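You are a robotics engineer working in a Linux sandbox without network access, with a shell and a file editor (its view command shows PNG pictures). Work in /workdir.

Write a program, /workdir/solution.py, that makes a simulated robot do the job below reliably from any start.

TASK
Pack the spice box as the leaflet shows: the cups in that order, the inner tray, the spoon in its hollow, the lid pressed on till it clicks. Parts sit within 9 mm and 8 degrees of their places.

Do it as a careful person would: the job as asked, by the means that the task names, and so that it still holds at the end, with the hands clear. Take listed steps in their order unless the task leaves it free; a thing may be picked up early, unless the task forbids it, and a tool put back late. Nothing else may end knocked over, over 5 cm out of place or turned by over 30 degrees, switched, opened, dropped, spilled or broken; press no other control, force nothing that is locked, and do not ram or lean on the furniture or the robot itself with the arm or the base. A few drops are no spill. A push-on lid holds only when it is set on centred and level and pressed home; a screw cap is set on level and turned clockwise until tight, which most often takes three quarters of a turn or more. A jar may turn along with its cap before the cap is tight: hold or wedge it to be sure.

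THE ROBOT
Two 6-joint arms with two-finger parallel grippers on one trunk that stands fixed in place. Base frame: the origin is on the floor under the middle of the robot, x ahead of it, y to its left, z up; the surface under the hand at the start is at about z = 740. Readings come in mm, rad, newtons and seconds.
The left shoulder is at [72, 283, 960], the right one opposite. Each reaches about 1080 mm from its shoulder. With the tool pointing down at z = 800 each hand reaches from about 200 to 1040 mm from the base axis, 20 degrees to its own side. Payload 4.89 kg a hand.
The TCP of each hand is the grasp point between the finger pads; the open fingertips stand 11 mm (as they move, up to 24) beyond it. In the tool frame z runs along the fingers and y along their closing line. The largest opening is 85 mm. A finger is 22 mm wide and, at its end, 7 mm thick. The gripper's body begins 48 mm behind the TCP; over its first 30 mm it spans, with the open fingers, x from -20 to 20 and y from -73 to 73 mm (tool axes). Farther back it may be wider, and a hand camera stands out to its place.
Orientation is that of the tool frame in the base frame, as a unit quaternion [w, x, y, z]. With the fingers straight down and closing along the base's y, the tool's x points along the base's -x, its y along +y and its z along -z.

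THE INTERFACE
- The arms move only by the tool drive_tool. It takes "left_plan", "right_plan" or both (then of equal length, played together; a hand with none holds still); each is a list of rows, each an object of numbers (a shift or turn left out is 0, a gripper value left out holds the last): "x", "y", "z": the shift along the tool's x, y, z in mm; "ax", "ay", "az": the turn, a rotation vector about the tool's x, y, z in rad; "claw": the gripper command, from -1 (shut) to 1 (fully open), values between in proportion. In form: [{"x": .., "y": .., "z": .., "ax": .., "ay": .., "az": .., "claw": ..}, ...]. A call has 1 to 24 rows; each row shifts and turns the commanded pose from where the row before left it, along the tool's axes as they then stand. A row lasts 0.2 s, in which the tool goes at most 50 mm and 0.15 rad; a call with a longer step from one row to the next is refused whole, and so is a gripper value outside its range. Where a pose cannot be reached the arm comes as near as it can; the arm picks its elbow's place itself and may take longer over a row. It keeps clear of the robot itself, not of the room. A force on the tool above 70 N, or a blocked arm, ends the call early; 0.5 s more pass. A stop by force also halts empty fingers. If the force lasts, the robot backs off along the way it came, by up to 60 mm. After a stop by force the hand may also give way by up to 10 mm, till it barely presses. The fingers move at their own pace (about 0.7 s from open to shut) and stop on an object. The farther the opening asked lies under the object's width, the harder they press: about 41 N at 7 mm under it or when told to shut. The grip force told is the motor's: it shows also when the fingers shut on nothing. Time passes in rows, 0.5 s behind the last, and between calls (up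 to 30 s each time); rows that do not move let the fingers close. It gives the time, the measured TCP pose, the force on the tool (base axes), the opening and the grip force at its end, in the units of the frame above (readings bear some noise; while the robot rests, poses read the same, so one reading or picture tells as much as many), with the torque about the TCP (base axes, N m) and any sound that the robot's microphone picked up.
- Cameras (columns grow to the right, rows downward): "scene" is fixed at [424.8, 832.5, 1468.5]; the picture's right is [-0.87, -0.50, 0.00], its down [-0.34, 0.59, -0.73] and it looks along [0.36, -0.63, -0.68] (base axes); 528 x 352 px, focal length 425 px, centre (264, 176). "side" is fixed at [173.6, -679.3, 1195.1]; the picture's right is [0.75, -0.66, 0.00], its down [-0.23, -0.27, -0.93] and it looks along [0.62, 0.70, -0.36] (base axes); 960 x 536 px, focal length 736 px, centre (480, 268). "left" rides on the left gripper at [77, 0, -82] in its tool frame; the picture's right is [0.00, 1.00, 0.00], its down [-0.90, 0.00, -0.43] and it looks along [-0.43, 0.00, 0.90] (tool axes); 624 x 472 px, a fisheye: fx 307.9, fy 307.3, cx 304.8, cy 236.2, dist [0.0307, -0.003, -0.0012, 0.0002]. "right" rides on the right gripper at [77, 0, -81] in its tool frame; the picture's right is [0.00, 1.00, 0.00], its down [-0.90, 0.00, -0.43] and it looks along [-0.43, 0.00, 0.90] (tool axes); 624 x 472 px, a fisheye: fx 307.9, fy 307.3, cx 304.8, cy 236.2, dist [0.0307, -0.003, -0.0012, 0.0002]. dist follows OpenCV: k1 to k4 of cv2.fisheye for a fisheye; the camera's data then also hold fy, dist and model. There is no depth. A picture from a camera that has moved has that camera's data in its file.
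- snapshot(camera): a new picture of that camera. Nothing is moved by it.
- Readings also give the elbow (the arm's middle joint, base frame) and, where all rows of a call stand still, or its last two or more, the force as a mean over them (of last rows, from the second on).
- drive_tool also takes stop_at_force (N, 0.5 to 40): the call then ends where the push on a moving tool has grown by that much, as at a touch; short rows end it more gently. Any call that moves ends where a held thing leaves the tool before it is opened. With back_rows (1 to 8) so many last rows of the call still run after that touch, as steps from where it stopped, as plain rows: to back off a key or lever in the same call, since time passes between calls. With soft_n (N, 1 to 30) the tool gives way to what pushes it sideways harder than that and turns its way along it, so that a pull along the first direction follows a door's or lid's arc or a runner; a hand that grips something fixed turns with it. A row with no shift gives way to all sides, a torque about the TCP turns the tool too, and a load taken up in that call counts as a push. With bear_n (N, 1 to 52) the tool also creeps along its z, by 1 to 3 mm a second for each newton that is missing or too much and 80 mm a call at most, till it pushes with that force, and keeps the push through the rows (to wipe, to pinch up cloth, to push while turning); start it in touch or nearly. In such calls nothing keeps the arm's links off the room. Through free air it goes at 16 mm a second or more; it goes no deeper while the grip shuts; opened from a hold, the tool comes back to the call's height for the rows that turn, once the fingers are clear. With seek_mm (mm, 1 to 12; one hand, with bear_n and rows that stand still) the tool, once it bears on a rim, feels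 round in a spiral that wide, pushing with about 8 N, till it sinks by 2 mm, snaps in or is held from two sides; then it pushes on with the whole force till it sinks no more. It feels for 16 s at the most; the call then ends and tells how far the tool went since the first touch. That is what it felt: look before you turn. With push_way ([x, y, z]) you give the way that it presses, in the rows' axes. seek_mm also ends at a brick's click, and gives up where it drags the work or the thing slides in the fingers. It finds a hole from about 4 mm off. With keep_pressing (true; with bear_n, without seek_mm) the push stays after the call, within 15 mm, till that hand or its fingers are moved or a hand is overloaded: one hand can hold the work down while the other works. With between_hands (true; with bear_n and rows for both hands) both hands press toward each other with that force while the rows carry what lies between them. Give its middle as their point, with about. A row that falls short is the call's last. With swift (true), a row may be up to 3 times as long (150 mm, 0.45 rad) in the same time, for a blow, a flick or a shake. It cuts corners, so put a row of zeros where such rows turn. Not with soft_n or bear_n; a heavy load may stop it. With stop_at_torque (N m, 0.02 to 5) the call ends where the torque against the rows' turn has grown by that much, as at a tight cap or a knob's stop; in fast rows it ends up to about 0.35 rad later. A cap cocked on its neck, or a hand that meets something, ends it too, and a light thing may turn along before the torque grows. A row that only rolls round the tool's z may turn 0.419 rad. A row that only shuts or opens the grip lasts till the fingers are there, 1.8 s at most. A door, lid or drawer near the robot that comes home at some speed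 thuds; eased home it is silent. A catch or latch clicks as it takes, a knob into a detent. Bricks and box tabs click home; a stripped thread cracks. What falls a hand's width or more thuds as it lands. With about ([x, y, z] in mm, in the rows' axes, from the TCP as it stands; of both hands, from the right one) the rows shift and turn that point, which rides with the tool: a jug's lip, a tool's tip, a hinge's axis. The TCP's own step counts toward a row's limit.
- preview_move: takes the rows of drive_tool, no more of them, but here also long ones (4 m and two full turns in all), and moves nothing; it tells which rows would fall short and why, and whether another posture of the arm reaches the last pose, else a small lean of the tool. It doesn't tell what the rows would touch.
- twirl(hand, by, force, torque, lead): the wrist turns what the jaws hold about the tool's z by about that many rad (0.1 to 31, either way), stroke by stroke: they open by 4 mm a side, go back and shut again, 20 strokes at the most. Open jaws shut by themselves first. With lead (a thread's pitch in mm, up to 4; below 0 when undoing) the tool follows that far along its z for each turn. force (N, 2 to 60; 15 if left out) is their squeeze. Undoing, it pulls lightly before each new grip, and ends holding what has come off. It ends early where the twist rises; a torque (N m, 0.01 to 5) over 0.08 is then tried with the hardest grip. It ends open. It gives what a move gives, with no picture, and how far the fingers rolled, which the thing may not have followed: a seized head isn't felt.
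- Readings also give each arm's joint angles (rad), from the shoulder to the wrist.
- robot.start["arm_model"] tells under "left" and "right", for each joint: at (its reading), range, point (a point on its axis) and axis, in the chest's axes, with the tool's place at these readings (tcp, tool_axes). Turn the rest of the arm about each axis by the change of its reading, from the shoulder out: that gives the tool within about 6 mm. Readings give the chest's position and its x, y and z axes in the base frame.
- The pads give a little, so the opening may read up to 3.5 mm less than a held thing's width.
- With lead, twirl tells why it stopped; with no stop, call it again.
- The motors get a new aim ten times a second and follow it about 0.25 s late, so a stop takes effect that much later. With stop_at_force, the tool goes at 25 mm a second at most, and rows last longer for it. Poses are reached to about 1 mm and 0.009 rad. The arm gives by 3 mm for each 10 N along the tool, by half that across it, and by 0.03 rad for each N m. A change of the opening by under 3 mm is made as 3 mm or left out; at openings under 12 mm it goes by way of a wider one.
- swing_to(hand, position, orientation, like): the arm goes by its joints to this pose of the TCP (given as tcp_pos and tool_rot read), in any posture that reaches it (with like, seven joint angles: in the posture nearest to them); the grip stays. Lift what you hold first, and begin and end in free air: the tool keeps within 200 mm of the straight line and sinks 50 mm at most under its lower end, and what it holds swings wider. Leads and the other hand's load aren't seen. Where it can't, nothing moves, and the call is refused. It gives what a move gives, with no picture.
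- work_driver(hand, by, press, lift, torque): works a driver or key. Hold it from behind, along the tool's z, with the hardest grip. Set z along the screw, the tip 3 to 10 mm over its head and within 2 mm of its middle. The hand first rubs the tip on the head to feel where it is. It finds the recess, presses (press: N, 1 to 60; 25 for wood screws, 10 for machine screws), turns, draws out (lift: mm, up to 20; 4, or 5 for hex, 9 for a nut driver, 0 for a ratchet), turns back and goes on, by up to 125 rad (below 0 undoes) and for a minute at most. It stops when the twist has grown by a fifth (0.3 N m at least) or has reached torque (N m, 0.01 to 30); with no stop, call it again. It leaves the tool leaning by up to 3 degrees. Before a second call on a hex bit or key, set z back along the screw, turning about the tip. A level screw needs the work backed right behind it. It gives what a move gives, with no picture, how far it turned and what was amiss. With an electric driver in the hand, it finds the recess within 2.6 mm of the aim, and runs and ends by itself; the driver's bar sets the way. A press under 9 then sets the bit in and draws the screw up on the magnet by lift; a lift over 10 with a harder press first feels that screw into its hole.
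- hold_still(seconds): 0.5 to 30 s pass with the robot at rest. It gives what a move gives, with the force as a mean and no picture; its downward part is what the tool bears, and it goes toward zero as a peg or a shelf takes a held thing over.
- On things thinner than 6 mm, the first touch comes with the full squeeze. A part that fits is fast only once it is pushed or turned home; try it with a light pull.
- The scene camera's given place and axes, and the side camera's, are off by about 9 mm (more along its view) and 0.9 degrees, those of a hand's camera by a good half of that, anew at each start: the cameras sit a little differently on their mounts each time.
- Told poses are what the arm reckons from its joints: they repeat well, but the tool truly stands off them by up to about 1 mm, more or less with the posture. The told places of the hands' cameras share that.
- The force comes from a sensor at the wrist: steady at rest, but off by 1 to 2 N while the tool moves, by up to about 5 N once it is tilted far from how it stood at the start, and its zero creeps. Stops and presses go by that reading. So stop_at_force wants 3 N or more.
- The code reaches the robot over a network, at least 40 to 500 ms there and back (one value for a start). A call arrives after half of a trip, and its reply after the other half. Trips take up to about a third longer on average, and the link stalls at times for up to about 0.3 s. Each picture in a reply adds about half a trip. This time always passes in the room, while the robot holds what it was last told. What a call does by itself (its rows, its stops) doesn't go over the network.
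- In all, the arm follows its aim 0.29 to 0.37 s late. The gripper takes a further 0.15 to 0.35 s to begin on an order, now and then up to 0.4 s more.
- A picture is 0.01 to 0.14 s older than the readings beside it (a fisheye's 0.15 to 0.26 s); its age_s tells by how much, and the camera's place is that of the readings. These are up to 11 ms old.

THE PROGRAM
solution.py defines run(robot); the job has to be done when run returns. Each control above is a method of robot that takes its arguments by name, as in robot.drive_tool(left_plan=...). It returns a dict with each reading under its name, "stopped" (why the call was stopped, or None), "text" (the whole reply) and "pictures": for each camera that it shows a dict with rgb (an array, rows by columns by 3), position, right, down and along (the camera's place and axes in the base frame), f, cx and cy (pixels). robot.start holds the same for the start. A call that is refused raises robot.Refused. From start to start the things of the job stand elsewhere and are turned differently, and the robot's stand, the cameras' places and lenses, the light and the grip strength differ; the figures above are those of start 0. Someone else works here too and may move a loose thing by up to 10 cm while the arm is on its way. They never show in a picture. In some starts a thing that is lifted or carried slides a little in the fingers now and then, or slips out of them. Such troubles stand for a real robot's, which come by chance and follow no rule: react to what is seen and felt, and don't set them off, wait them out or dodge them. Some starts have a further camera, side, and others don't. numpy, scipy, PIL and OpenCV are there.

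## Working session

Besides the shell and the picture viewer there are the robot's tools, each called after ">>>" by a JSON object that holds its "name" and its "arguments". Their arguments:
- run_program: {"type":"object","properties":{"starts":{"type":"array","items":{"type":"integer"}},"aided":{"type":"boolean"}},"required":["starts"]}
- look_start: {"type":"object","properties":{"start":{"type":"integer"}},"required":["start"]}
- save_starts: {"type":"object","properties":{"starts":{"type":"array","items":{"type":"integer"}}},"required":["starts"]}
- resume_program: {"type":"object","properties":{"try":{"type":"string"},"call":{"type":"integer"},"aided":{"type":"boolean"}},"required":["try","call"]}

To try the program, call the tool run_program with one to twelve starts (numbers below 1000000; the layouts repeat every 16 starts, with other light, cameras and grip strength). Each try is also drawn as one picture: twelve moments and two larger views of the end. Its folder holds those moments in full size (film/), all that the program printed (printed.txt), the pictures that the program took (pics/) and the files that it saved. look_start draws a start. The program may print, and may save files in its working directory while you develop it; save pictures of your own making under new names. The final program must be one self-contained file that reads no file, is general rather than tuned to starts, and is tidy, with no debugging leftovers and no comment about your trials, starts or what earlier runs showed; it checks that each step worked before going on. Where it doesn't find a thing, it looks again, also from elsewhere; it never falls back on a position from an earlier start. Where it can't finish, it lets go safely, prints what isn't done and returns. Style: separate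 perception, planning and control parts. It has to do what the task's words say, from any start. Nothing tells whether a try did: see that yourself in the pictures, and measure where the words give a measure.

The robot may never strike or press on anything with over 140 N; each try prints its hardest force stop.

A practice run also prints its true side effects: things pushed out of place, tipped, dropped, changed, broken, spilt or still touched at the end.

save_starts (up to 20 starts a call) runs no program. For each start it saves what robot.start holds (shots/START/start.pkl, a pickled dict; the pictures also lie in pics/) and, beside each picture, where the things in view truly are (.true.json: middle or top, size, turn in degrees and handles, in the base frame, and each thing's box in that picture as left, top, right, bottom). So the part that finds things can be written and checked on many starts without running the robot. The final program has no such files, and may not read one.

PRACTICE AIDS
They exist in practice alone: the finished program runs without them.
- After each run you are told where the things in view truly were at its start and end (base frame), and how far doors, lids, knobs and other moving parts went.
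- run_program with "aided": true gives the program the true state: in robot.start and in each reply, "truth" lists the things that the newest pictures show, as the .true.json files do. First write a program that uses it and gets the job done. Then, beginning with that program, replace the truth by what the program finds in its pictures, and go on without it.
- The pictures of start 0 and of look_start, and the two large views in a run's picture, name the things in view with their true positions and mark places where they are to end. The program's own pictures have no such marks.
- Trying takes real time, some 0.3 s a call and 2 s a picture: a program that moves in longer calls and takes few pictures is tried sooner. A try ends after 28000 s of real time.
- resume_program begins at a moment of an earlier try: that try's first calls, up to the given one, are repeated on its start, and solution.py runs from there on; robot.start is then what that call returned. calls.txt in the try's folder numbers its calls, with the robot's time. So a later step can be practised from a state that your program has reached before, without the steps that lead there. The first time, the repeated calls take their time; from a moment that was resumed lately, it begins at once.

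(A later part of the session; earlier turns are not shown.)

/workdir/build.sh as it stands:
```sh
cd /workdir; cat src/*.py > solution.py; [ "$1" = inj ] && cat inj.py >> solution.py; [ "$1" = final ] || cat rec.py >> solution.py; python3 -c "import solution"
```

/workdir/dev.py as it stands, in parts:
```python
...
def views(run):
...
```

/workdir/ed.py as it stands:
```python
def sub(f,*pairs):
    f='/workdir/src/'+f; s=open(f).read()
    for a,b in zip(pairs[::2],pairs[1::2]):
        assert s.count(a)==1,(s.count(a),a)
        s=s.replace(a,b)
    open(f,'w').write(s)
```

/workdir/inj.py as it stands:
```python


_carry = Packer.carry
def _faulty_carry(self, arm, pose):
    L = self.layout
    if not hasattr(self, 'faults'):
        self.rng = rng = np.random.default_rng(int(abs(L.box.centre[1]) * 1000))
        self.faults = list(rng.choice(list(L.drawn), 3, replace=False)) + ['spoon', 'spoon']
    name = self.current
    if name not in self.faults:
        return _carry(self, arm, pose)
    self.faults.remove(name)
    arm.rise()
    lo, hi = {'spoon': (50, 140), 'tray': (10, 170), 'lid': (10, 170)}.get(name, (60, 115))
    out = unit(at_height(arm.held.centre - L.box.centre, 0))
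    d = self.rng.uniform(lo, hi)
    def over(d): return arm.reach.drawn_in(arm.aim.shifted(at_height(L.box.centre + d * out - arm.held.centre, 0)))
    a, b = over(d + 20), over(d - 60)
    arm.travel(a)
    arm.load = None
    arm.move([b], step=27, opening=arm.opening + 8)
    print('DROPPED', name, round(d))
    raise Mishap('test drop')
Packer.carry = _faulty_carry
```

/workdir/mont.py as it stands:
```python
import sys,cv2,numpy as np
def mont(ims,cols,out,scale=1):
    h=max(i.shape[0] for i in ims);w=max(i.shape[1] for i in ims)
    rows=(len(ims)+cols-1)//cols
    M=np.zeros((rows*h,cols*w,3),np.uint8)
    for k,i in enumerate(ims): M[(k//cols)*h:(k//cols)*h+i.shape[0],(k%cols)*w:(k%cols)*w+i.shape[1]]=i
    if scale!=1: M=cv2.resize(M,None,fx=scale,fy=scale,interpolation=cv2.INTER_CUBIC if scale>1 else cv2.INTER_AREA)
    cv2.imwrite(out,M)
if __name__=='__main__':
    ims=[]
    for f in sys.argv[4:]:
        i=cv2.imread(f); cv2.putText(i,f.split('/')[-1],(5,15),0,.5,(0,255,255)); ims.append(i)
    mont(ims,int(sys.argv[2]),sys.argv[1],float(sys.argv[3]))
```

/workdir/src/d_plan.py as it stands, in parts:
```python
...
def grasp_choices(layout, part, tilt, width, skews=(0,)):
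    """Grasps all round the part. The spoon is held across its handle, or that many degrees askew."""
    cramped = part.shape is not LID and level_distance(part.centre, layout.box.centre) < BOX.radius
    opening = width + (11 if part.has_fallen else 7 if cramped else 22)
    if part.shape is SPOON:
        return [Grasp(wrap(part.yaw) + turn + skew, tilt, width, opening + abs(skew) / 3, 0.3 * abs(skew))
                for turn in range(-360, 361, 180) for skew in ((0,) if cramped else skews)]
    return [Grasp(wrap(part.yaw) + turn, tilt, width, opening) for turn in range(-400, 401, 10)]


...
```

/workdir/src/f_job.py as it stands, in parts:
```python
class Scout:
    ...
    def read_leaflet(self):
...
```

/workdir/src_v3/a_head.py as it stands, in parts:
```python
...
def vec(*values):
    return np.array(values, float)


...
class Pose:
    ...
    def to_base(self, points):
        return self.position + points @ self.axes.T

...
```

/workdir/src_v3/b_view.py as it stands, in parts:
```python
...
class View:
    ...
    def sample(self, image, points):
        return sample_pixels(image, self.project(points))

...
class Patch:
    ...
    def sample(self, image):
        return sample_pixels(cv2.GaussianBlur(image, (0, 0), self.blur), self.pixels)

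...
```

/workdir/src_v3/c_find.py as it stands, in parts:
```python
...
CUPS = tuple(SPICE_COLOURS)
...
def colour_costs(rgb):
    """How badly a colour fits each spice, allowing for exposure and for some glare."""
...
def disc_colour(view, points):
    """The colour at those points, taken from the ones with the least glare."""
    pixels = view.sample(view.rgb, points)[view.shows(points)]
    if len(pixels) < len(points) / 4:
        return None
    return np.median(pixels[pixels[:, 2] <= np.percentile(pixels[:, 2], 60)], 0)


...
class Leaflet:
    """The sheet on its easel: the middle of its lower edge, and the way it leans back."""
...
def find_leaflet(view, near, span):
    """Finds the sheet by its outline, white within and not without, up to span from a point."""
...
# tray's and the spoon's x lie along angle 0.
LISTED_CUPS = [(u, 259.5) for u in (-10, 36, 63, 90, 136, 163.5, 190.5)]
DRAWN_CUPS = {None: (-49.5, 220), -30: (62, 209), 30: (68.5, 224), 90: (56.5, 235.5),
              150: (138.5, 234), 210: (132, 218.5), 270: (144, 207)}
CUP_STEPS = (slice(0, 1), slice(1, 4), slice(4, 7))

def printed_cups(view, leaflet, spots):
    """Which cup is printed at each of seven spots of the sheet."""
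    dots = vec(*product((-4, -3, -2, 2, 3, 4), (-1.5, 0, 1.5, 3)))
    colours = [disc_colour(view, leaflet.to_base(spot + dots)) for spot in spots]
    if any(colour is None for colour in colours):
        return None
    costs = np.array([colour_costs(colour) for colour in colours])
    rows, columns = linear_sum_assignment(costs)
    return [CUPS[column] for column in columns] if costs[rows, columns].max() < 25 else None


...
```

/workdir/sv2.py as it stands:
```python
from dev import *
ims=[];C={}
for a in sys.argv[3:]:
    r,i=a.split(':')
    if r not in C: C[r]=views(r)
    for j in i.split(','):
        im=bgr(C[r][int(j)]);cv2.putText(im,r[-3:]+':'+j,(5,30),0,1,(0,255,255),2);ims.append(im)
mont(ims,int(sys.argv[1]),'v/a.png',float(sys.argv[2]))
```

```bash
cd /workdir && python3 - <<'EOF'
from ed import sub
sub('d_plan.py','''    opening = width + (11 if part.has_fallen else 7 if cramped else 22)
''','''    opening = width + (11 if part.lean > 5 else 7 if cramped else 22)
''')
EOF
cat t9.py; sed -n 30,60p dev.py; for d in runs/01[3-8]_*; do echo -n "$(grep -m1 -B3 '=====\|^plan' $d/trace.txt | grep -o 'view [0-9]*' | tail -1 | cut -d' ' -f2) "; done
```

```text
from dev import *
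import dev,os
from multiprocessing import Pool
def job(run):
    V=views(run); o=[]
    i=[i for i,v in enumerate(V[:30]) if v.tool.tilt>45]
    box=[v.T['box']['centre'] for v in V if 'box' in v.T][0]
    lf=find_leaflet(V[i[0]],vec(*box)+vec(350,0,0),300); v=V[i[1]]; lf=find_leaflet(v,lf.foot,30)
    dots = vec(*product((-4, -3, -2, 2, 3, 4), (-1.5, 0, 1.5, 3)))
    for spots in (LISTED_CUPS,DRAWN_CUPS.values()):
        K=np.array([colour_costs(disc_colour(v, lf.to_base(s + dots))) for s in spots]); r,c=linear_sum_assignment(K); o.append(K[r,c].max().round(1))
    return run,len(i),o,''.join(n[:2] for n in read_leaflet(v,lf) or [])
runs=[r for r in sorted(os.listdir('runs')) if r[:3] in('010','013','011')]
with Pool(2) as p: R=p.map(job,runs)
print(set((r[1],r[3]) for r in R),np.max([r[2] for r in R],0))
        for s in SIDES:
            g=calibrate_grey([v for v in out[8:18] if v.side==s],box)
            for v in out:
                if v.side==s: v.grey=g
    return out
20 20 20 20 20 20 20 20 20 20 20 20 19 19 19 19 19 19 19 19 20 20 20 20 20 20 21 20 20 20 21 20 20 20 20 20 19 19 
```

```bash
cd /workdir && cat > t9.py <<'EOF'
from dev import *
import dev,os
from multiprocessing import Pool
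def job(run):
    V=views(run); res=[]
    i=[i for i,v in enumerate(V[:30]) if v.tool.tilt>45]
    box=[v.T['box']['centre'] for v in V if 'box' in v.T][0]
    lf=find_leaflet(V[i[0]],vec(*box)+vec(350,0,0),300)
    for j in i[1:]:
        v=V[j]; lf=find_leaflet(v,lf.foot,30) or lf; o=[]
        dots = vec(*product((-4, -3, -2, 2, 3, 4), (-1.5, 0, 1.5, 3)))
        for spots in (LISTED_CUPS,DRAWN_CUPS.values()):
            K=np.array([colour_costs(disc_colour(v, lf.to_base(s + dots))) for s in spots]); r,c=linear_sum_assignment(K); o.append(float(K[r,c].max().round(1)))
        res.append((j,o,''.join(n[:2] for n in read_leaflet(v,lf) or []),lf.foot,lf.yaw))
    return run,res
seen={}
for r in sorted(os.listdir('runs')):
    if r[:3] in('009','010','013','011'): seen[r.split('start')[1]]=r
with Pool(2) as p: R=p.map(job,list(seen.values()))
pickle.dump(R,open('/tmp/lf.pkl','wb'))
for run,res in R: print(run,[(j,o,s=='whgrreyebrorbl') for j,o,s,*_ in res])
EOF
OMP_NUM_THREADS=1 python3 t9.py
```

```text
009_start100 [(19, [8.0, 13.4], True)]
010_start101 [(19, [9.8, 28.2], False), (20, [3.6, 10.9], True)]
009_start102 [(19, [6.9, 18.4], True)]
010_start103 [(19, [2.8, 11.8], True)]
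010_start104 [(19, [7.3, 19.1], True)]
009_start105 [(19, [3.2, 2.8], True)]
010_start106 [(19, [7.3, 19.6], True)]
010_start107 [(19, [2.7, 2.3], True)]
010_start108 [(19, [3.2, 4.7], True)]
010_start109 [(19, [4.0, 5.3], True)]
010_start110 [(19, [2.9, 5.6], True)]
011_start112 [(19, [3.1, 5.6], True)]
011_start113 [(19, [4.1, 16.4], True)]
011_start114 [(19, [2.6, 3.8], True)]
011_start116 [(19, [2.8, 6.2], True)]
011_start117 [(19, [3.6, 5.5], True)]
011_start119 [(19, [3.1, 9.9], True)]
013_start204 [(19, [4.7, 4.5], True)]
013_start205 [(19, [2.6, 6.7], True)]
013_start206 [(19, [3.8, 9.1], True)]
013_start207 [(19, [2.4, 3.9], True)]
013_start208 [(19, [2.9, 4.2], True)]
013_start209 [(19, [2.7, 5.2], True)]
013_start210 [(19, [4.3, 6.0], True)]
013_start211 [(19, [3.3, 2.6], True)]
013_start212 [(19, [3.7, 9.8], True)]
013_start213 [(19, [2.6, 5.0], True)]
013_start214 [(19, [2.6, 8.0], True)]
013_start215 [(19, [3.4, 21.5], True)]
```

```bash
cd /workdir && cat > t15.py <<'EOF'
from dev import *
R=dict(pickle.load(open('/tmp/lf.pkl','rb')))
ims=[]
for run in ('010_start101','013_start215','010_start106','009_start105'):
    j,o,s,foot,yaw=R[run][0]; v=views(run)[j]; lf=Leaflet(foot,yaw)
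    u,w=np.meshgrid(np.arange(-100,220,.3),np.arange(275,190,-.3))
    im=np.ascontiguousarray(v.sample(v.rgb,lf.to_base(np.stack([u,w],-1)))[...,::-1]).astype(np.uint8)
    for a,b in [*LISTED_CUPS,*DRAWN_CUPS.values()]:
        cv2.rectangle(im,(int((a-4+100)/.3),int((275-b+1.5)/.3)),(int((a+4+100)/.3),int((275-b-3)/.3)),(255,0,255),1)
    ims.append(im)
cv2.imwrite('v/a.png',np.vstack(ims))
EOF
OMP_NUM_THREADS=1 python3 t15.py
```

```text
(no output)
```

View /workdir/v/a.png

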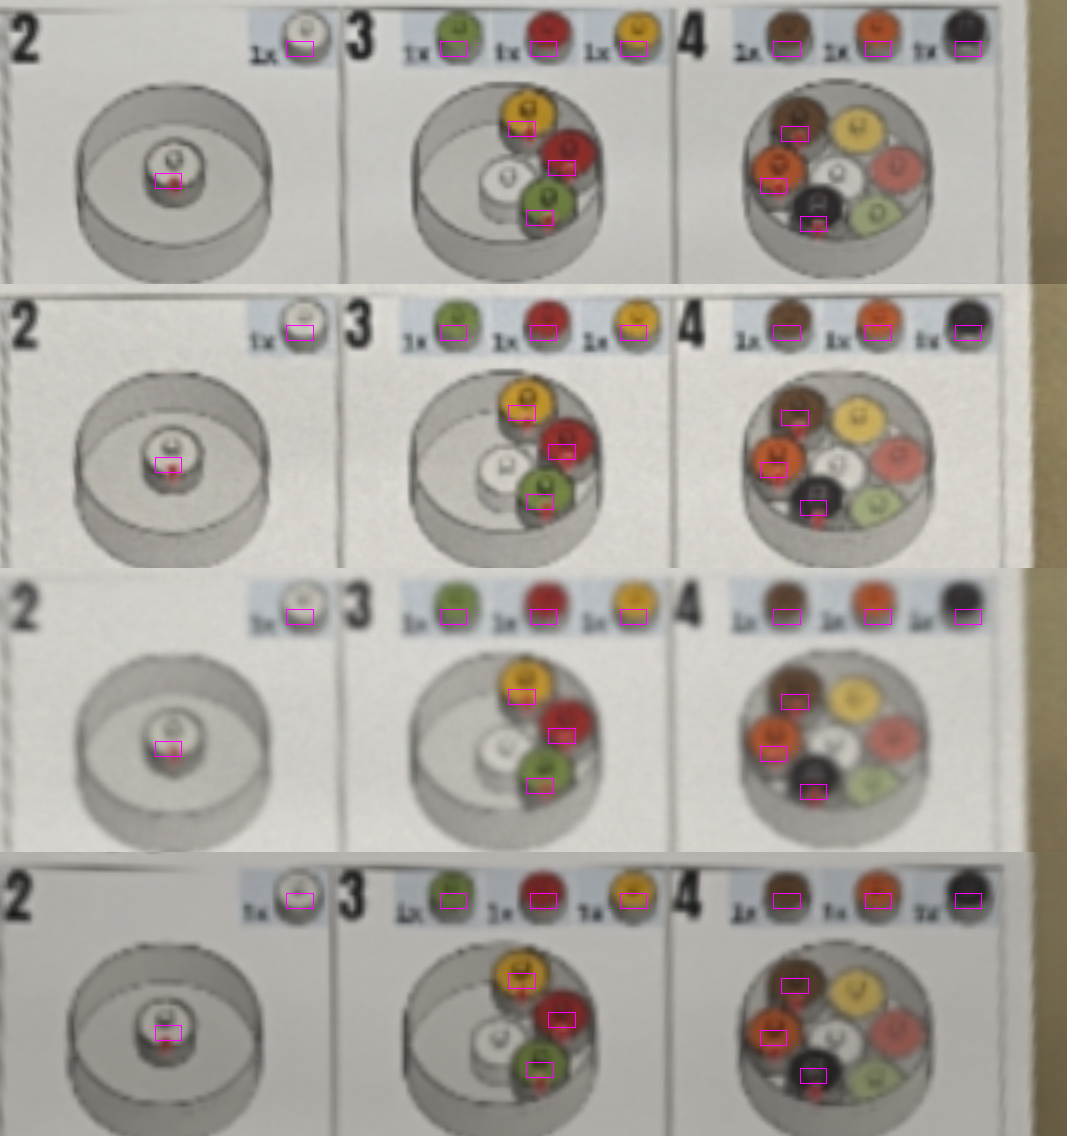

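```bash
cd /workdir && python3 - <<'EOF'
from ed import sub
sub('c_find.py','''LISTED_CUPS = [(u, 259.5) for u in (-10, 36, 63, 90, 136, 163.5, 190.5)]
DRAWN_CUPS = {None: (-49.5, 220), -30: (62, 209), 30: (68.5, 224), 90: (56.5, 235.5),
              150: (138.5, 234), 210: (132, 218.5), 270: (144, 207)}
''','''LISTED_CUPS = [(u, 261) for u in (-9, 36.5, 63.5, 90.5, 136.5, 163.5, 190)]
DRAWN_CUPS = {None: (-48.5, 222), -30: (63, 211), 30: (69.5, 226), 90: (57.5, 237.5),
              150: (139, 236), 210: (132.5, 220.5), 270: (144.5, 209)}
''','''    """Which cup is printed at each of seven spots of the sheet."""
    dots = vec(*product((-4, -3, -2, 2, 3, 4), (-1.5, 0, 1.5, 3)))
    colours = [disc_colour(view, leaflet.to_base(spot + dots)) for spot in spots]
    if any(colour is None for colour in colours):
        return None
    costs = np.array([colour_costs(colour) for colour in colours])
    rows, columns = linear_sum_assignment(costs)
    return [CUPS[column] for column in columns] if costs[rows, columns].max() < 25 else None
''','''    """Which cup is printed at each of seven spots of the sheet, which may all be a little off."""
    dots, readings = vec(*product((-4, -3, -2, 2, 3, 4), (-1.5, 0, 1.5, 3))), []
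    for shift in product((-3, -1.5, 0, 1.5, 3), repeat=2):
        colours = [disc_colour(view, leaflet.to_base(spot + dots + shift)) for spot in spots]
        if any(colour is None for colour in colours):
            return None
        costs = np.array([colour_costs(colour) for colour in colours])
        rows, columns = linear_sum_assignment(costs)
        readings.append((costs[rows, columns].max(), [CUPS[column] for column in columns]))
    misfit, names = min(readings)
    return names if misfit < 20 else None
''')
EOF
OMP_NUM_THREADS=1 python3 t9.py | awk '{printf "%s %s%s %s | ", $1,$3,$4,$5}'
```

```text
009_start100 [3.9,9.9], True)] | 010_start101 [3.4,3.7], True), | 009_start102 [3.7,6.9], True)] | 010_start103 [2.5,3.2], True)] | 010_start104 [3.2,2.9], True)] | 009_start105 [3.0,3.0], True)] | 010_start106 [4.5,4.6], True)] | 010_start107 [2.5,2.7], True)] | 010_start108 [3.1,3.9], True)] | 010_start109 [3.1,9.4], True)] | 010_start110 [2.7,2.5], True)] | 011_start112 [2.5,3.0], True)] | 011_start113 [3.1,4.9], True)] | 011_start114 [2.6,2.7], True)] | 011_start116 [2.5,2.7], True)] | 011_start117 [2.5,2.5], True)] | 011_start119 [2.2,2.5], True)] | 013_start204 [3.7,3.5], True)] | 013_start205 [2.5,2.5], True)] | 013_start206 [2.8,3.0], True)] | 013_start207 [2.3,3.1], True)] | 013_start208 [4.9,8.5], True)] | 013_start209 [2.1,2.7], True)] | 013_start210 [3.6,2.4], True)] | 013_start211 [2.6,2.9], True)] | 013_start212 [3.1,8.1], True)] | 013_start213 [2.7,2.8], True)] | 013_start214 [2.4,2.6], True)] | 013_start215 [2.5,6.3], True)] | 
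```

```bash
cd /workdir && bash build.sh final && (python3 -m pyflakes solution.py 2>&1 | head); python3 - <<'EOF'
import ast,re
s=open('/workdir/solution.py').read()
t=ast.parse(s)
names=set()
for n in ast.walk(t):
    if isinstance(n,(ast.FunctionDef,ast.ClassDef)): names.add(n.name)
    if isinstance(n,ast.Name) and n.id.isupper(): names.add(n.id)
    if isinstance(n,ast.alias): names.add(n.asname or n.name)
    if isinstance(n,ast.Attribute) and isinstance(n.ctx,ast.Store): names.add(n.attr)
print([n for n in names if len(re.findall(r'\b'+n+r'\b',s))<2])
print(len(s.split('\n')),[(i+1,len(l)) for i,l in enumerate(s.split('\n')) if len(l)>110])
EOF
```

```text
python3.13: No module named pyflakes
[]
1808 [(1220, 111), (1442, 111)]
```

>>> {"name": "run_program", "arguments": {"starts": [300,301,302,303,304,305,306,307,308,309,310,311]}}

```text
start 300: the program ran to its end; ended at 547 s after 258 calls; force stops 0; side effects: none; picture: runs/019_start300/film.png
truly, at the start (base frame, mm): round spice box middle [660.0, -142.0, 776.0], turned 139.0 degrees; white salt cup middle [903.0, -485.0, 764.0], turned -129.0 degrees; yellow turmeric cup middle [766.0, 309.0, 764.0], turned -120.0 degrees; red chilli powder cup middle [948.0, -189.0, 764.0], turned 42.0 degrees; green fennel seed cup middle [967.0, -303.0, 764.0], turned -47.0 degrees; black mustard seed cup middle [868.0, 224.0, 764.0], turned -58.0 degrees; orange sambar powder cup middle [998.0, -40.0, 764.0], turned -6.0 degrees; brown cumin cup middle [864.0, -41.0, 764.0], turned 99.0 degrees; inner tray middle [621.0, 130.0, 749.0], turned 87.0 degrees; spice spoon middle [803.0, 64.0, 745.0], turned -30.0 degrees; spice box lid middle [658.0, -399.0, 759.0], turned -88.0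 degrees
truly, at the end (base frame, mm): round spice box middle [660.0, -142.0, 776.0], turned 139.0 degrees; white salt cup middle [659.0, -141.0, 768.0], turned -129.0 degrees; yellow turmeric cup middle [719.0, -143.0, 768.0], turned -120.0 degrees; red chilli powder cup middle [690.0, -194.0, 768.0], turned 5.0 degrees; green fennel seed cup middle [630.0, -192.0, 768.0], turned -147.0 degrees; black mustard seed cup middle [601.0, -142.0, 768.0], turned -58.0 degrees; orange sambar powder cup middle [630.0, -90.0, 768.0], turned 54.0 degrees; brown cumin cup middle [690.0, -90.0, 768.0], turned 99.0 degrees; inner tray middle [659.0, -141.0, 805.0], turned -90.0 degrees; spice spoon middle [614.0, -140.0, 804.0], turned -89.0 degrees; spice box lid middle [660.0, -142.0, 820.0], turned -89.0 degrees
Looking again: the red cup is not where it was seen.
The spice box is packed and its lid has clicked.

start 301: the program ran to its end; ended at 536 s after 245 calls; force stops 0; side effects: none; picture: runs/019_start301/film.png
truly, at the start (base frame, mm): round spice box middle [712.0, 180.0, 776.0], turned -179.0 degrees; white salt cup middle [914.0, 39.0, 764.0], turned 89.0 degrees; yellow turmeric cup middle [875.0, 125.0, 764.0], turned 146.0 degrees; red chilli powder cup middle [926.0, 297.0, 764.0], turned -74.0 degrees; green fennel seed cup middle [1079.0, -205.0, 764.0], turned -145.0 degrees; black mustard seed cup middle [880.0, 212.0, 764.0], turned 7.0 degrees; orange sambar powder cup middle [975.0, 454.0, 764.0], turned -137.0 degrees; brown cumin cup middle [843.0, -55.0, 764.0], turned 161.0 degrees; inner tray middle [752.0, 388.0, 749.0], turned -93.0 degrees; spice spoon middle [931.0, 579.0, 745.0], turned -165.0 degrees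; spice box lid middle [663.0, -75.0, 759.0], turned -87.0 degrees
truly, at the end (base frame, mm): round spice box middle [712.0, 180.0, 776.0], turned -179.0 degrees; white salt cup middle [711.0, 181.0, 768.0], turned 88.0 degrees; yellow turmeric cup middle [771.0, 180.0, 768.0], turned 146.0 degrees; red chilli powder cup middle [740.0, 129.0, 768.0], turned -74.0 degrees; green fennel seed cup middle [683.0, 129.0, 768.0], turned 125.0 degrees; black mustard seed cup middle [652.0, 180.0, 768.0], turned 7.0 degrees; orange sambar powder cup middle [682.0, 231.0, 768.0], turned -47.0 degrees; brown cumin cup middle [741.0, 231.0, 768.0], turned -129.0 degrees; inner tray middle [712.0, 179.0, 805.0], turned -89.0 degrees; spice spoon middle [664.0, 179.0, 804.0], turned -90.0 degrees; spice box lid middle [712.0, 180.0, 820.0], turned -87.0 degrees
The spice box is packed and its lid has clicked.

start 302: the program ran to its end; ended at 516 s after 259 calls; force stops 0; side effects: none; picture: runs/019_start302/film.png
truly, at the start (base frame, mm): round spice box middle [674.0, 66.0, 776.0], turned -101.0 degrees; white salt cup middle [748.0, -372.0, 764.0], turned -176.0 degrees; yellow turmeric cup middle [952.0, 318.0, 764.0], turned -149.0 degrees; red chilli powder cup middle [837.0, -116.0, 764.0], turned -127.0 degrees; green fennel seed cup middle [917.0, -230.0, 764.0], turned -100.0 degrees; black mustard seed cup middle [920.0, 195.0, 764.0], turned 66.0 degrees; orange sambar powder cup middle [931.0, -27.0, 764.0], turned -161.0 degrees; brown cumin cup middle [1035.0, -317.0, 764.0], turned 42.0 degrees; inner tray middle [629.0, 291.0, 749.0], turned -89.0 degrees; spice spoon middle [930.0, 501.0, 745.0], turned 55.0 degrees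; spice box lid middle [669.0, -191.0, 759.0], turned -97.0 degrees
truly, at the end (base frame, mm): round spice box middle [674.0, 66.0, 776.0], turned -101.0 degrees; white salt cup middle [673.0, 66.0, 768.0], turned -176.0 degrees; yellow turmeric cup middle [733.0, 66.0, 768.0], turned -149.0 degrees; red chilli powder cup middle [703.0, 15.0, 768.0], turned -127.0 degrees; green fennel seed cup middle [645.0, 15.0, 768.0], turned -90.0 degrees; black mustard seed cup middle [615.0, 65.0, 768.0], turned 65.0 degrees; orange sambar powder cup middle [645.0, 115.0, 768.0], turned -91.0 degrees; brown cumin cup middle [704.0, 117.0, 768.0], turned 63.0 degrees; inner tray middle [674.0, 66.0, 805.0], turned -90.0 degrees; spice spoon middle [628.0, 68.0, 804.0], turned -92.0 degrees; spice box lid middle [674.0, 66.0, 820.0], turned -98.0 degrees
Looking again: the part slipped out of the fingers.
The spice box is packed and its lid has clicked.

start 303: the program ran to its end; ended at 474 s after 252 calls; force stops 0; side effects: none; picture: runs/019_start303/film.png
truly, at the start (base frame, mm): round spice box middle [670.0, 76.0, 776.0], turned -88.0 degrees; white salt cup middle [962.0, -151.0, 764.0], turned -48.0 degrees; yellow turmeric cup middle [841.0, 603.0, 764.0], turned -38.0 degrees; red chilli powder cup middle [986.0, 15.0, 764.0], turned -57.0 degrees; green fennel seed cup middle [786.0, -290.0, 764.0], turned -167.0 degrees; black mustard seed cup middle [856.0, 480.0, 764.0], turned 155.0 degrees; orange sambar powder cup middle [950.0, 263.0, 764.0], turned 36.0 degrees; brown cumin cup middle [870.0, 145.0, 764.0], turned -59.0 degrees; inner tray middle [710.0, 314.0, 749.0], turned 97.0 degrees; spice spoon middle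 [613.0, 472.0, 745.0], turned 9.0 degrees; spice box lid middle [740.0, -133.0, 759.0], turned -91.0 degrees
truly, at the end (base frame, mm): round spice box middle [669.0, 76.0, 776.0], turned -88.0 degrees; white salt cup middle [668.0, 76.0, 768.0], turned -51.0 degrees; yellow turmeric cup middle [727.0, 76.0, 768.0], turned -39.0 degrees; red chilli powder cup middle [699.0, 24.0, 768.0], turned -67.0 degrees; green fennel seed cup middle [639.0, 24.0, 768.0], turned -167.0 degrees; black mustard seed cup middle [610.0, 76.0, 768.0], turned 145.0 degrees; orange sambar powder cup middle [640.0, 126.0, 768.0], turned 36.0 degrees; brown cumin cup middle [698.0, 127.0, 768.0], turned -59.0 degrees; inner tray middle [669.0, 76.0, 805.0], turned -90.0 degrees; spice spoon middle [623.0, 77.0, 804.0], turned -89.0 degrees; spice box lid middle [669.0, 76.0, 820.0], turned -90.0 degrees
Looking again: the white cup is not where it was seen.
The spice box is packed and its lid has clicked.

start 304: the program ran to its end; ended at 445 s after 241 calls; force stops 0; side effects: none; picture: runs/019_start304/film.png
truly, at the start (base frame, mm): round spice box middle [765.0, 116.0, 776.0], turned -79.0 degrees; white salt cup middle [801.0, -374.0, 764.0], turned -177.0 degrees; yellow turmeric cup middle [732.0, 534.0, 764.0], turned 99.0 degrees; red chilli powder cup middle [993.0, -150.0, 764.0], turned 7.0 degrees; green fennel seed cup middle [906.0, -379.0, 764.0], turned -158.0 degrees; black mustard seed cup middle [973.0, 397.0, 764.0], turned -67.0 degrees; orange sambar powder cup middle [835.0, 453.0, 764.0], turned -172.0 degrees; brown cumin cup middle [944.0, 69.0, 764.0], turned -2.0 degrees; inner tray middle [692.0, 351.0, 749.0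], turned 179.0 degrees; spice spoon middle [966.0, 508.0, 745.0], turned -122.0 degrees; spice box lid middle [722.0, -153.0, 759.0], turned -18.0 degrees
truly, at the end (base frame, mm): round spice box middle [765.0, 116.0, 776.0], turned -79.0 degrees; white salt cup middle [764.0, 117.0, 768.0], turned -177.0 degrees; yellow turmeric cup middle [824.0, 115.0, 768.0], turned 99.0 degrees; red chilli powder cup middle [795.0, 64.0, 768.0], turned -33.0 degrees; green fennel seed cup middle [735.0, 64.0, 768.0], turned -158.0 degrees; black mustard seed cup middle [705.0, 116.0, 768.0], turned 132.0 degrees; orange sambar powder cup middle [735.0, 167.0, 768.0], turned -172.0 degrees; brown cumin cup middle [794.0, 167.0, 768.0], turned 49.0 degrees; inner tray middle [764.0, 116.0, 805.0], turned -90.0 degrees; spice spoon middle [719.0, 117.0, 804.0], turned -90.0 degrees; spice box lid middle [765.0, 116.0, 820.0], turned -18.0 degrees
The spice box is packed and its lid has clicked.

start 305: the program ran to its end; ended at 577 s after 264 calls; force stops 0; side effects: none; picture: runs/019_start305/film.png
truly, at the start (base frame, mm): round spice box middle [703.0, 163.0, 776.0], turned -4.0 degrees; white salt cup middle [731.0, -305.0, 764.0], turned 27.0 degrees; yellow turmeric cup middle [887.0, 406.0, 764.0], turned -39.0 degrees; red chilli powder cup middle [968.0, -49.0, 764.0], turned -157.0 degrees; green fennel seed cup middle [907.0, -206.0, 764.0], turned -153.0 degrees; black mustard seed cup middle [968.0, 240.0, 764.0], turned -160.0 degrees; orange sambar powder cup middle [911.0, 138.0, 764.0], turned -55.0 degrees; brown cumin cup middle [815.0, -34.0, 764.0], turned -85.0 degrees; inner tray middle [639.0, 438.0, 749.0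], turned 48.0 degrees; spice spoon middle [892.0, 530.0, 745.0], turned 163.0 degrees; spice box lid middle [627.0, -90.0, 759.0], turned -125.0 degrees
truly, at the end (base frame, mm): round spice box middle [704.0, 164.0, 776.0], turned -4.0 degrees; white salt cup middle [704.0, 165.0, 768.0], turned 27.0 degrees; yellow turmeric cup middle [762.0, 163.0, 768.0], turned -39.0 degrees; red chilli powder cup middle [735.0, 111.0, 768.0], turned 163.0 degrees; green fennel seed cup middle [676.0, 113.0, 768.0], turned -152.0 degrees; black mustard seed cup middle [645.0, 164.0, 768.0], turned -160.0 degrees; orange sambar powder cup middle [675.0, 216.0, 768.0], turned -55.0 degrees; brown cumin cup middle [734.0, 214.0, 768.0], turned -86.0 degrees; inner tray middle [705.0, 163.0, 805.0], turned -90.0 degrees; spice spoon middle [659.0, 165.0, 804.0], turned -90.0 degrees; spice box lid middle [704.0, 164.0, 820.0], turned -125.0 degrees
Looking again: the part slipped out of the fingers.
The spice box is packed and its lid has clicked.

start 306: the program ran to its end; ended at 596 s after 281 calls; force stops 0; side effects: none; picture: runs/019_start306/film.png
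truly, at the start (base frame, mm): round spice box middle [703.0, 174.0, 776.0], turned -13.0 degrees; white salt cup middle [863.0, -1.0, 764.0], turned 67.0 degrees; yellow turmeric cup middle [926.0, 545.0, 764.0], turned -6.0 degrees; red chilli powder cup middle [972.0, -134.0, 764.0], turned -98.0 degrees; green fennel seed cup middle [914.0, -250.0, 764.0], turned -34.0 degrees; black mustard seed cup middle [891.0, 93.0, 764.0], turned 40.0 degrees; orange sambar powder cup middle [949.0, 182.0, 764.0], turned -94.0 degrees; brown cumin cup middle [712.0, -360.0, 764.0], turned -64.0 degrees; inner tray middle [690.0, 437.0, 749.0], turned 179.0 degrees; spice spoon middle [916.0, 310.0, 745.0], turned 33.0 degrees; spice box lid middle [633.0, -132.0, 759.0], turned -123.0 degrees
truly, at the end (base frame, mm): round spice box middle [703.0, 174.0, 776.0], turned -13.0 degrees; white salt cup middle [703.0, 174.0, 768.0], turned 67.0 degrees; yellow turmeric cup middle [761.0, 174.0, 768.0], turned -10.0 degrees; red chilli powder cup middle [731.0, 124.0, 768.0], turned -149.0 degrees; green fennel seed cup middle [673.0, 122.0, 768.0], turned -34.0 degrees; black mustard seed cup middle [644.0, 173.0, 768.0], turned 40.0 degrees; orange sambar powder cup middle [673.0, 225.0, 768.0], turned 16.0 degrees; brown cumin cup middle [731.0, 225.0, 768.0], turned -59.0 degrees; inner tray middle [702.0, 174.0, 805.0], turned -90.0 degrees; spice spoon middle [656.0, 175.0, 804.0], turned -91.0 degrees; spice box lid middle [703.0, 174.0, 820.0], turned -127.0 degrees
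Looking again: the part slipped out of the fingers.
Looking again: the fingers missed the spoon.
Looking again: the part slipped out of the fingers.
The spice box is packed and its lid has clicked.

start 307: the program ran to its end; ended at 570 s after 252 calls; force stops 0; side effects: none; picture: runs/019_start307/film.png
truly, at the start (base frame, mm): round spice box middle [728.0, -37.0, 776.0], turned -171.0 degrees; white salt cup middle [782.0, -500.0, 764.0], turned -55.0 degrees; yellow turmeric cup middle [734.0, 382.0, 764.0], turned 143.0 degrees; red chilli powder cup middle [843.0, 174.0, 764.0], turned 164.0 degrees; green fennel seed cup middle [857.0, -251.0, 764.0], turned 77.0 degrees; black mustard seed cup middle [990.0, 306.0, 764.0], turned -5.0 degrees; orange sambar powder cup middle [905.0, -144.0, 764.0], turned -28.0 degrees; brown cumin cup middle [887.0, -401.0, 764.0], turned -23.0 degrees; inner tray middle [664.0, 187.0, 749.0], turned -2.0 degrees; spice spoon middle [978.0, -38.0, 745.0], turned 2.0 degrees; spice box lid middle [644.0, -295.0, 759.0], turned 112.0 degrees
truly, at the end (base frame, mm): round spice box middle [729.0, -37.0, 776.0], turned -172.0 degrees; white salt cup middle [728.0, -36.0, 768.0], turned -55.0 degrees; yellow turmeric cup middle [787.0, -36.0, 768.0], turned 143.0 degrees; red chilli powder cup middle [758.0, -89.0, 768.0], turned 165.0 degrees; green fennel seed cup middle [699.0, -87.0, 768.0], turned 77.0 degrees; black mustard seed cup middle [670.0, -37.0, 768.0], turned -164.0 degrees; orange sambar powder cup middle [699.0, 14.0, 768.0], turned -29.0 degrees; brown cumin cup middle [759.0, 14.0, 768.0], turned -24.0 degrees; inner tray middle [729.0, -37.0, 805.0], turned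 -90.0 degrees; spice spoon middle [682.0, -38.0, 804.0], turned -89.0 degrees; spice box lid middle [729.0, -37.0, 820.0], turned 111.0 degrees
Looking again: the red cup is not where it was seen.
The spice box is packed and its lid has clicked.

start 308: the program ran to its end; ended at 479 s after 254 calls; force stops 0; side effects: none; picture: runs/019_start308/film.png
truly, at the start (base frame, mm): round spice box middle [652.0, -58.0, 776.0], turned 84.0 degrees; white salt cup middle [801.0, -475.0, 764.0], turned 140.0 degrees; yellow turmeric cup middle [1009.0, 347.0, 764.0], turned -145.0 degrees; red chilli powder cup middle [846.0, -117.0, 764.0], turned -179.0 degrees; green fennel seed cup middle [976.0, -413.0, 764.0], turned -55.0 degrees; black mustard seed cup middle [891.0, 31.0, 764.0], turned 1.0 degrees; orange sambar powder cup middle [944.0, 205.0, 764.0], turned 85.0 degrees; brown cumin cup middle [957.0, -227.0, 764.0], turned -176.0 degrees; inner tray middle [700.0, 187.0, 749.0], turned -88.0 degrees; spice spoon middle [856.0, 389.0, 745.0], turned -67.0 degrees; spice box lid middle [716.0, -300.0, 759.0], turned -12.0 degrees
truly, at the end (base frame, mm): round spice box middle [652.0, -58.0, 776.0], turned 84.0 degrees; white salt cup middle [651.0, -58.0, 768.0], turned 140.0 degrees; yellow turmeric cup middle [711.0, -59.0, 768.0], turned -145.0 degrees; red chilli powder cup middle [681.0, -110.0, 768.0], turned -178.0 degrees; green fennel seed cup middle [623.0, -109.0, 768.0], turned -64.0 degrees; black mustard seed cup middle [592.0, -57.0, 768.0], turned -129.0 degrees; orange sambar powder cup middle [623.0, -7.0, 768.0], turned 85.0 degrees; brown cumin cup middle [682.0, -7.0, 768.0], turned -146.0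 degrees; inner tray middle [652.0, -58.0, 805.0], turned -89.0 degrees; spice spoon middle [604.0, -58.0, 804.0], turned -91.0 degrees; spice box lid middle [652.0, -58.0, 820.0], turned -12.0 degrees
Looking again: the part slipped out of the fingers.
The spice box is packed and its lid has clicked.

start 309: the program ran to its end; ended at 535 s after 251 calls; force stops 0; side effects: none; picture: runs/019_start309/film.png
truly, at the start (base frame, mm): round spice box middle [683.0, 87.0, 776.0], turned 173.0 degrees; white salt cup middle [896.0, -278.0, 764.0], turned 171.0 degrees; yellow turmeric cup middle [832.0, 245.0, 764.0], turned -90.0 degrees; red chilli powder cup middle [883.0, -109.0, 764.0], turned -153.0 degrees; green fennel seed cup middle [791.0, -450.0, 764.0], turned -125.0 degrees; black mustard seed cup middle [844.0, 410.0, 764.0], turned -128.0 degrees; orange sambar powder cup middle [913.0, 5.0, 764.0], turned -96.0 degrees; brown cumin cup middle [664.0, -330.0, 764.0], turned 136.0 degrees; inner tray middle [650.0, 370.0, 749.0], turned -17.0 degrees; spice spoon middle [908.0, 534.0, 745.0], turned -40.0 degrees; spice box lid middle [706.0, -151.0, 759.0], turned -104.0 degrees
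truly, at the end (base frame, mm): round spice box middle [683.0, 87.0, 776.0], turned 173.0 degrees; white salt cup middle [682.0, 86.0, 768.0], turned 171.0 degrees; yellow turmeric cup middle [742.0, 87.0, 768.0], turned -89.0 degrees; red chilli powder cup middle [713.0, 36.0, 768.0], turned -155.0 degrees; green fennel seed cup middle [654.0, 36.0, 768.0], turned -124.0 degrees; black mustard seed cup middle [624.0, 87.0, 768.0], turned -129.0 degrees; orange sambar powder cup middle [654.0, 138.0, 768.0], turned -36.0 degrees; brown cumin cup middle [713.0, 139.0, 768.0], turned 136.0 degrees; inner tray middle [684.0, 87.0, 805.0], turned -90.0 degrees; spice spoon middle [638.0, 87.0, 804.0], turned -89.0 degrees; spice box lid middle [683.0, 87.0, 820.0], turned -104.0 degrees
Looking again: the red cup is not where it was seen.
The spice box is packed and its lid has clicked.

start 310: the program ran to its end; ended at 538 s after 257 calls; force stops 0; side effects: none; picture: runs/019_start310/film.png
truly, at the start (base frame, mm): round spice box middle [680.0, 79.0, 776.0], turned -8.0 degrees; white salt cup middle [921.0, -284.0, 764.0], turned -143.0 degrees; yellow turmeric cup middle [862.0, 341.0, 764.0], turned -108.0 degrees; red chilli powder cup middle [927.0, -13.0, 764.0], turned -141.0 degrees; green fennel seed cup middle [733.0, -379.0, 764.0], turned -127.0 degrees; black mustard seed cup middle [907.0, 254.0, 764.0], turned 4.0 degrees; orange sambar powder cup middle [865.0, 87.0, 764.0], turned -39.0 degrees; brown cumin cup middle [930.0, -152.0, 764.0], turned -80.0 degrees; inner tray middle [686.0, 328.0, 749.0], turned -62.0 degrees; spice spoon middle [970.0, 270.0, 745.0], turned 100.0 degrees; spice box lid middle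 [710.0, -187.0, 759.0], turned -90.0 degrees
truly, at the end (base frame, mm): round spice box middle [680.0, 80.0, 776.0], turned -8.0 degrees; white salt cup middle [680.0, 80.0, 768.0], turned -143.0 degrees; yellow turmeric cup middle [739.0, 79.0, 768.0], turned -108.0 degrees; red chilli powder cup middle [709.0, 29.0, 768.0], turned 159.0 degrees; green fennel seed cup middle [651.0, 30.0, 768.0], turned -127.0 degrees; black mustard seed cup middle [621.0, 81.0, 768.0], turned 4.0 degrees; orange sambar powder cup middle [651.0, 131.0, 768.0], turned -39.0 degrees; brown cumin cup middle [711.0, 131.0, 768.0], turned -63.0 degrees; inner tray middle [680.0, 80.0, 805.0], turned -90.0 degrees; spice spoon middle [634.0, 81.0, 804.0], turned -88.0 degrees; spice box lid middle [680.0, 80.0, 820.0], turned -89.0 degrees
Looking again: the brown cup is not where it was seen.
The spice box is packed and its lid has clicked.

start 311: the program ran to its end; ended at 493 s after 242 calls; force stops 0; side effects: none; picture: runs/019_start311/film.png
truly, at the start (base frame, mm): round spice box middle [644.0, 128.0, 776.0], turned -173.0 degrees; white salt cup middle [878.0, 178.0, 764.0], turned 142.0 degrees; yellow turmeric cup middle [657.0, 553.0, 764.0], turned -97.0 degrees; red chilli powder cup middle [929.0, 4.0, 764.0], turned 61.0 degrees; green fennel seed cup middle [826.0, 32.0, 764.0], turned -44.0 degrees; black mustard seed cup middle [913.0, 280.0, 764.0], turned -27.0 degrees; orange sambar powder cup middle [945.0, 379.0, 764.0], turned 36.0 degrees; brown cumin cup middle [777.0, -295.0, 764.0], turned 20.0 degrees; inner tray middle [746.0, 368.0, 749.0], turned -93.0 degrees; spice spoon middle [884.0, 539.0, 745.0],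 turned 176.0 degrees; spice box lid middle [625.0, -107.0, 759.0], turned 178.0 degrees
truly, at the end (base frame, mm): round spice box middle [644.0, 128.0, 776.0], turned -173.0 degrees; white salt cup middle [644.0, 129.0, 768.0], turned 141.0 degrees; yellow turmeric cup middle [703.0, 128.0, 768.0], turned -97.0 degrees; red chilli powder cup middle [673.0, 77.0, 768.0], turned 51.0 degrees; green fennel seed cup middle [615.0, 78.0, 768.0], turned -45.0 degrees; black mustard seed cup middle [586.0, 128.0, 768.0], turned -27.0 degrees; orange sambar powder cup middle [614.0, 179.0, 768.0], turned 36.0 degrees; brown cumin cup middle [674.0, 179.0, 768.0], turned 21.0 degrees; inner tray middle [645.0, 128.0, 805.0], turned -90.0 degrees; spice spoon middle [599.0, 129.0, 804.0], turned -89.0 degrees; spice box lid middle [644.0, 128.0, 820.0], turned 178.0 degrees
The spice box is packed and its lid has clicked.
```

View /workdir/runs/019_start306/film.png

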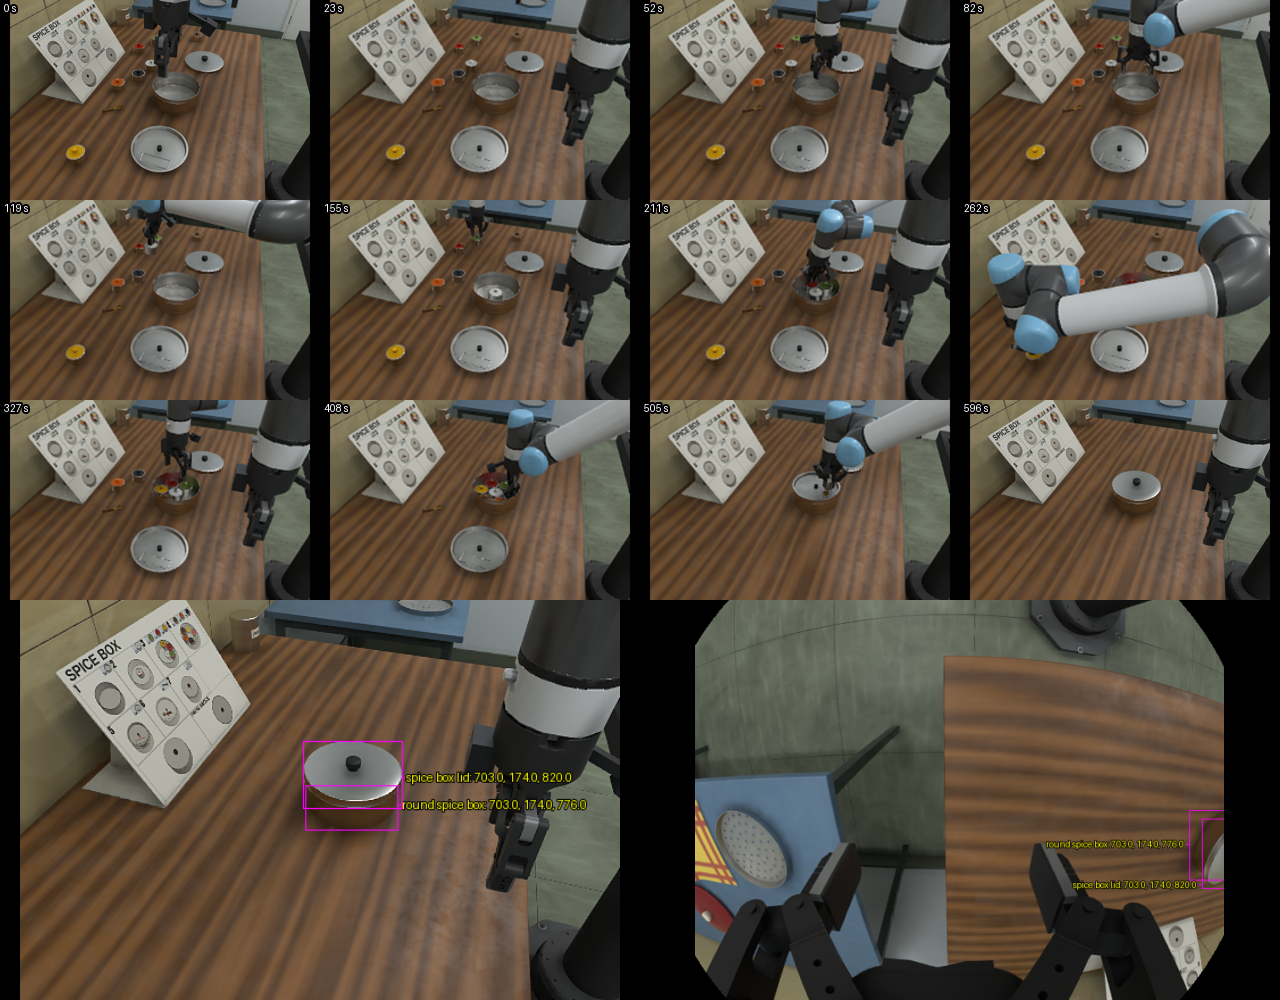

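```bash
cd /workdir && cp solution.py final_v3.py && python3 - <<'EOF'
import json,glob
f=sorted(glob.glob('/workdir/shots/2/pics/*.true.json'))[0]
d=json.load(open(f)); print(d.keys())
for f in sorted(glob.glob('/workdir/shots/2/pics/*scene*.true.json')):
    d=json.load(open(f))
    for k in d:
        if k!='things': print(k,d[k])
    for t in d['things'][:3]: print(t)
    print([t['name'] for t in d['things']])
EOF
```

```text
dict_keys(['time_s', 'things'])
time_s 0.0
{'name': 'round spice box', 'centre': [703.0, 174.0, 776.0], 'size': [185.0, 185.0, 72.0], 'yaw': -13.0, 'tilt': 0, 'foot_top_z': [740.0, 812.0], 'box': [216, 131, 273, 182]}
{'name': 'white salt cup', 'centre': [863.0, -1.0, 764.0], 'size': [57.0, 57.0, 49.0], 'yaw': 67.0, 'tilt': 0, 'foot_top_z': [740.0, 789.0], 'handles': [[863.0, -1.0, 783.0]], 'box': [298, 178, 318, 198]}
{'name': 'yellow turmeric cup', 'centre': [926.0, 546.0, 764.0], 'size': [57.0, 57.0, 49.0], 'yaw': -6.0, 'tilt': 0, 'foot_top_z': [740.0, 789.0], 'handles': [[926.0, 546.0, 783.0]], 'box': [276, 92, 290, 106]}
['round spice box', 'white salt cup', 'yellow turmeric cup', 'red chilli powder cup', 'green fennel seed cup', 'black mustard seed cup', 'orange sambar powder cup', 'brown cumin cup', 'inner tray', 'spice spoon', 'spice box lid']
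```

```bash
cd /workdir && python3 sv2.py 2 1.0 016_start104:10,11,16,17
```

```text
(no output)
```

View /workdir/v/a.png

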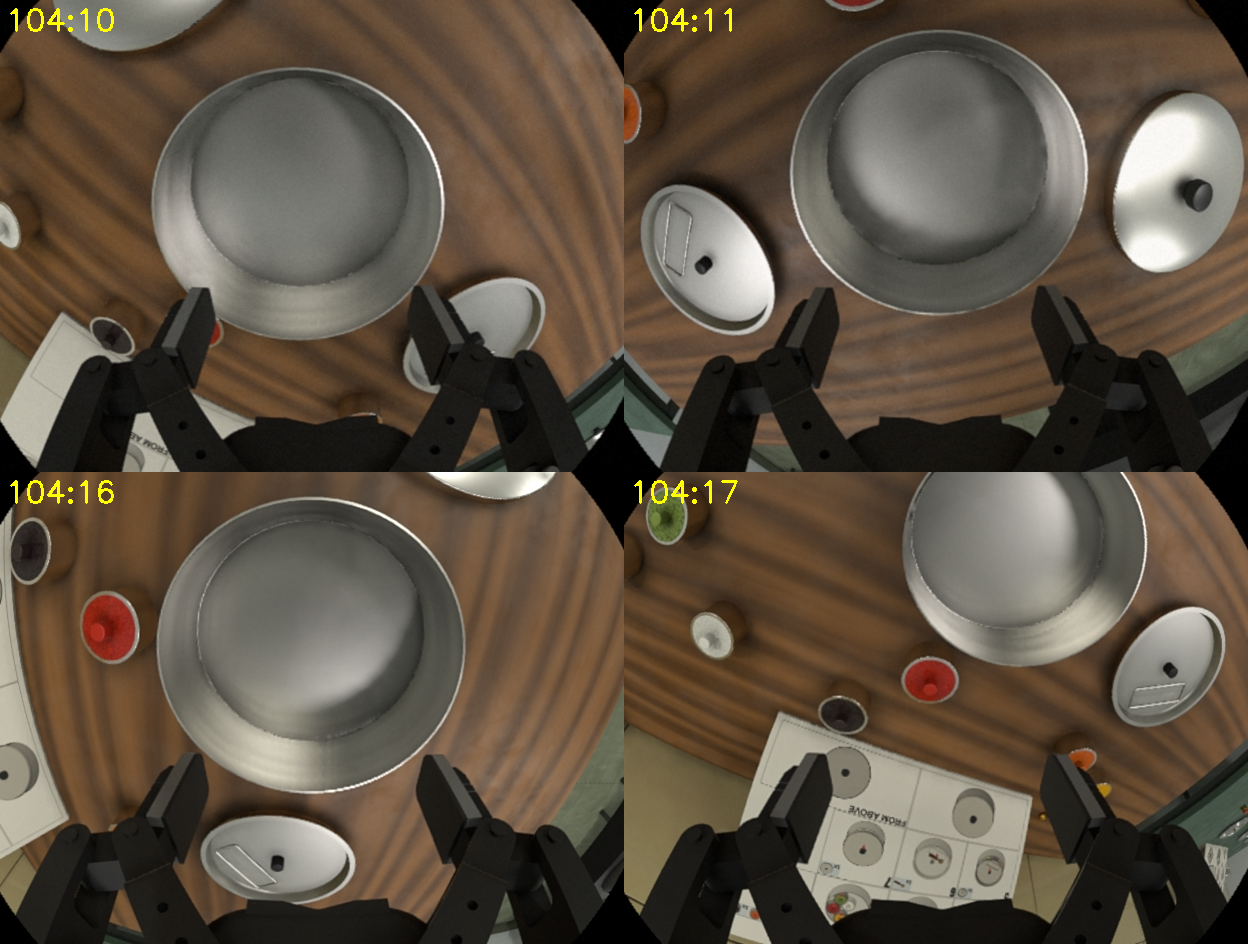

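```bash
cd /workdir && cat runs/019_start306/printed.txt; ls runs/019_start306/pics | grep png | tail -32 | tr '\n' ' '; python3 - <<'EOF'
import glob,cv2,numpy as np
fs=sorted(glob.glob('/workdir/runs/019_start306/pics/*.png'))[-26:-6]
ims=[cv2.putText(cv2.resize(cv2.imread(f),(312,236)),f.split('/')[-1][:-4],(3,15),0,0.5,(0,255,255)) for f in fs]
cv2.imwrite('/workdir/v/a.png',np.vstack([np.hstack(ims[i:i+4]) for i in range(0,len(ims)-3,4)]))
EOF
```

```text
Looking again: the part slipped out of the fingers.
Looking again: the fingers missed the spoon.
Looking again: the part slipped out of the fingers.
The spice box is packed and its lid has clicked.
217_left.png 219_left.png 221_left.png 228_left.png 230_left.png 232_left.png 237_left.png 239_left.png 241_left.png 247_left.png 250_left.png 252_left.png 258_left.png 260_left.png 262_left.png 265_left.png 267_left.png 271_left.png 273_left.png 275_left.png 282_left.png 285_right.png 287_right.png 293_right.png 295_right.png 297_right.png 299_right.png 301_right.png 305_right.png 308_right.png 310_right.png 323_right.png 
```

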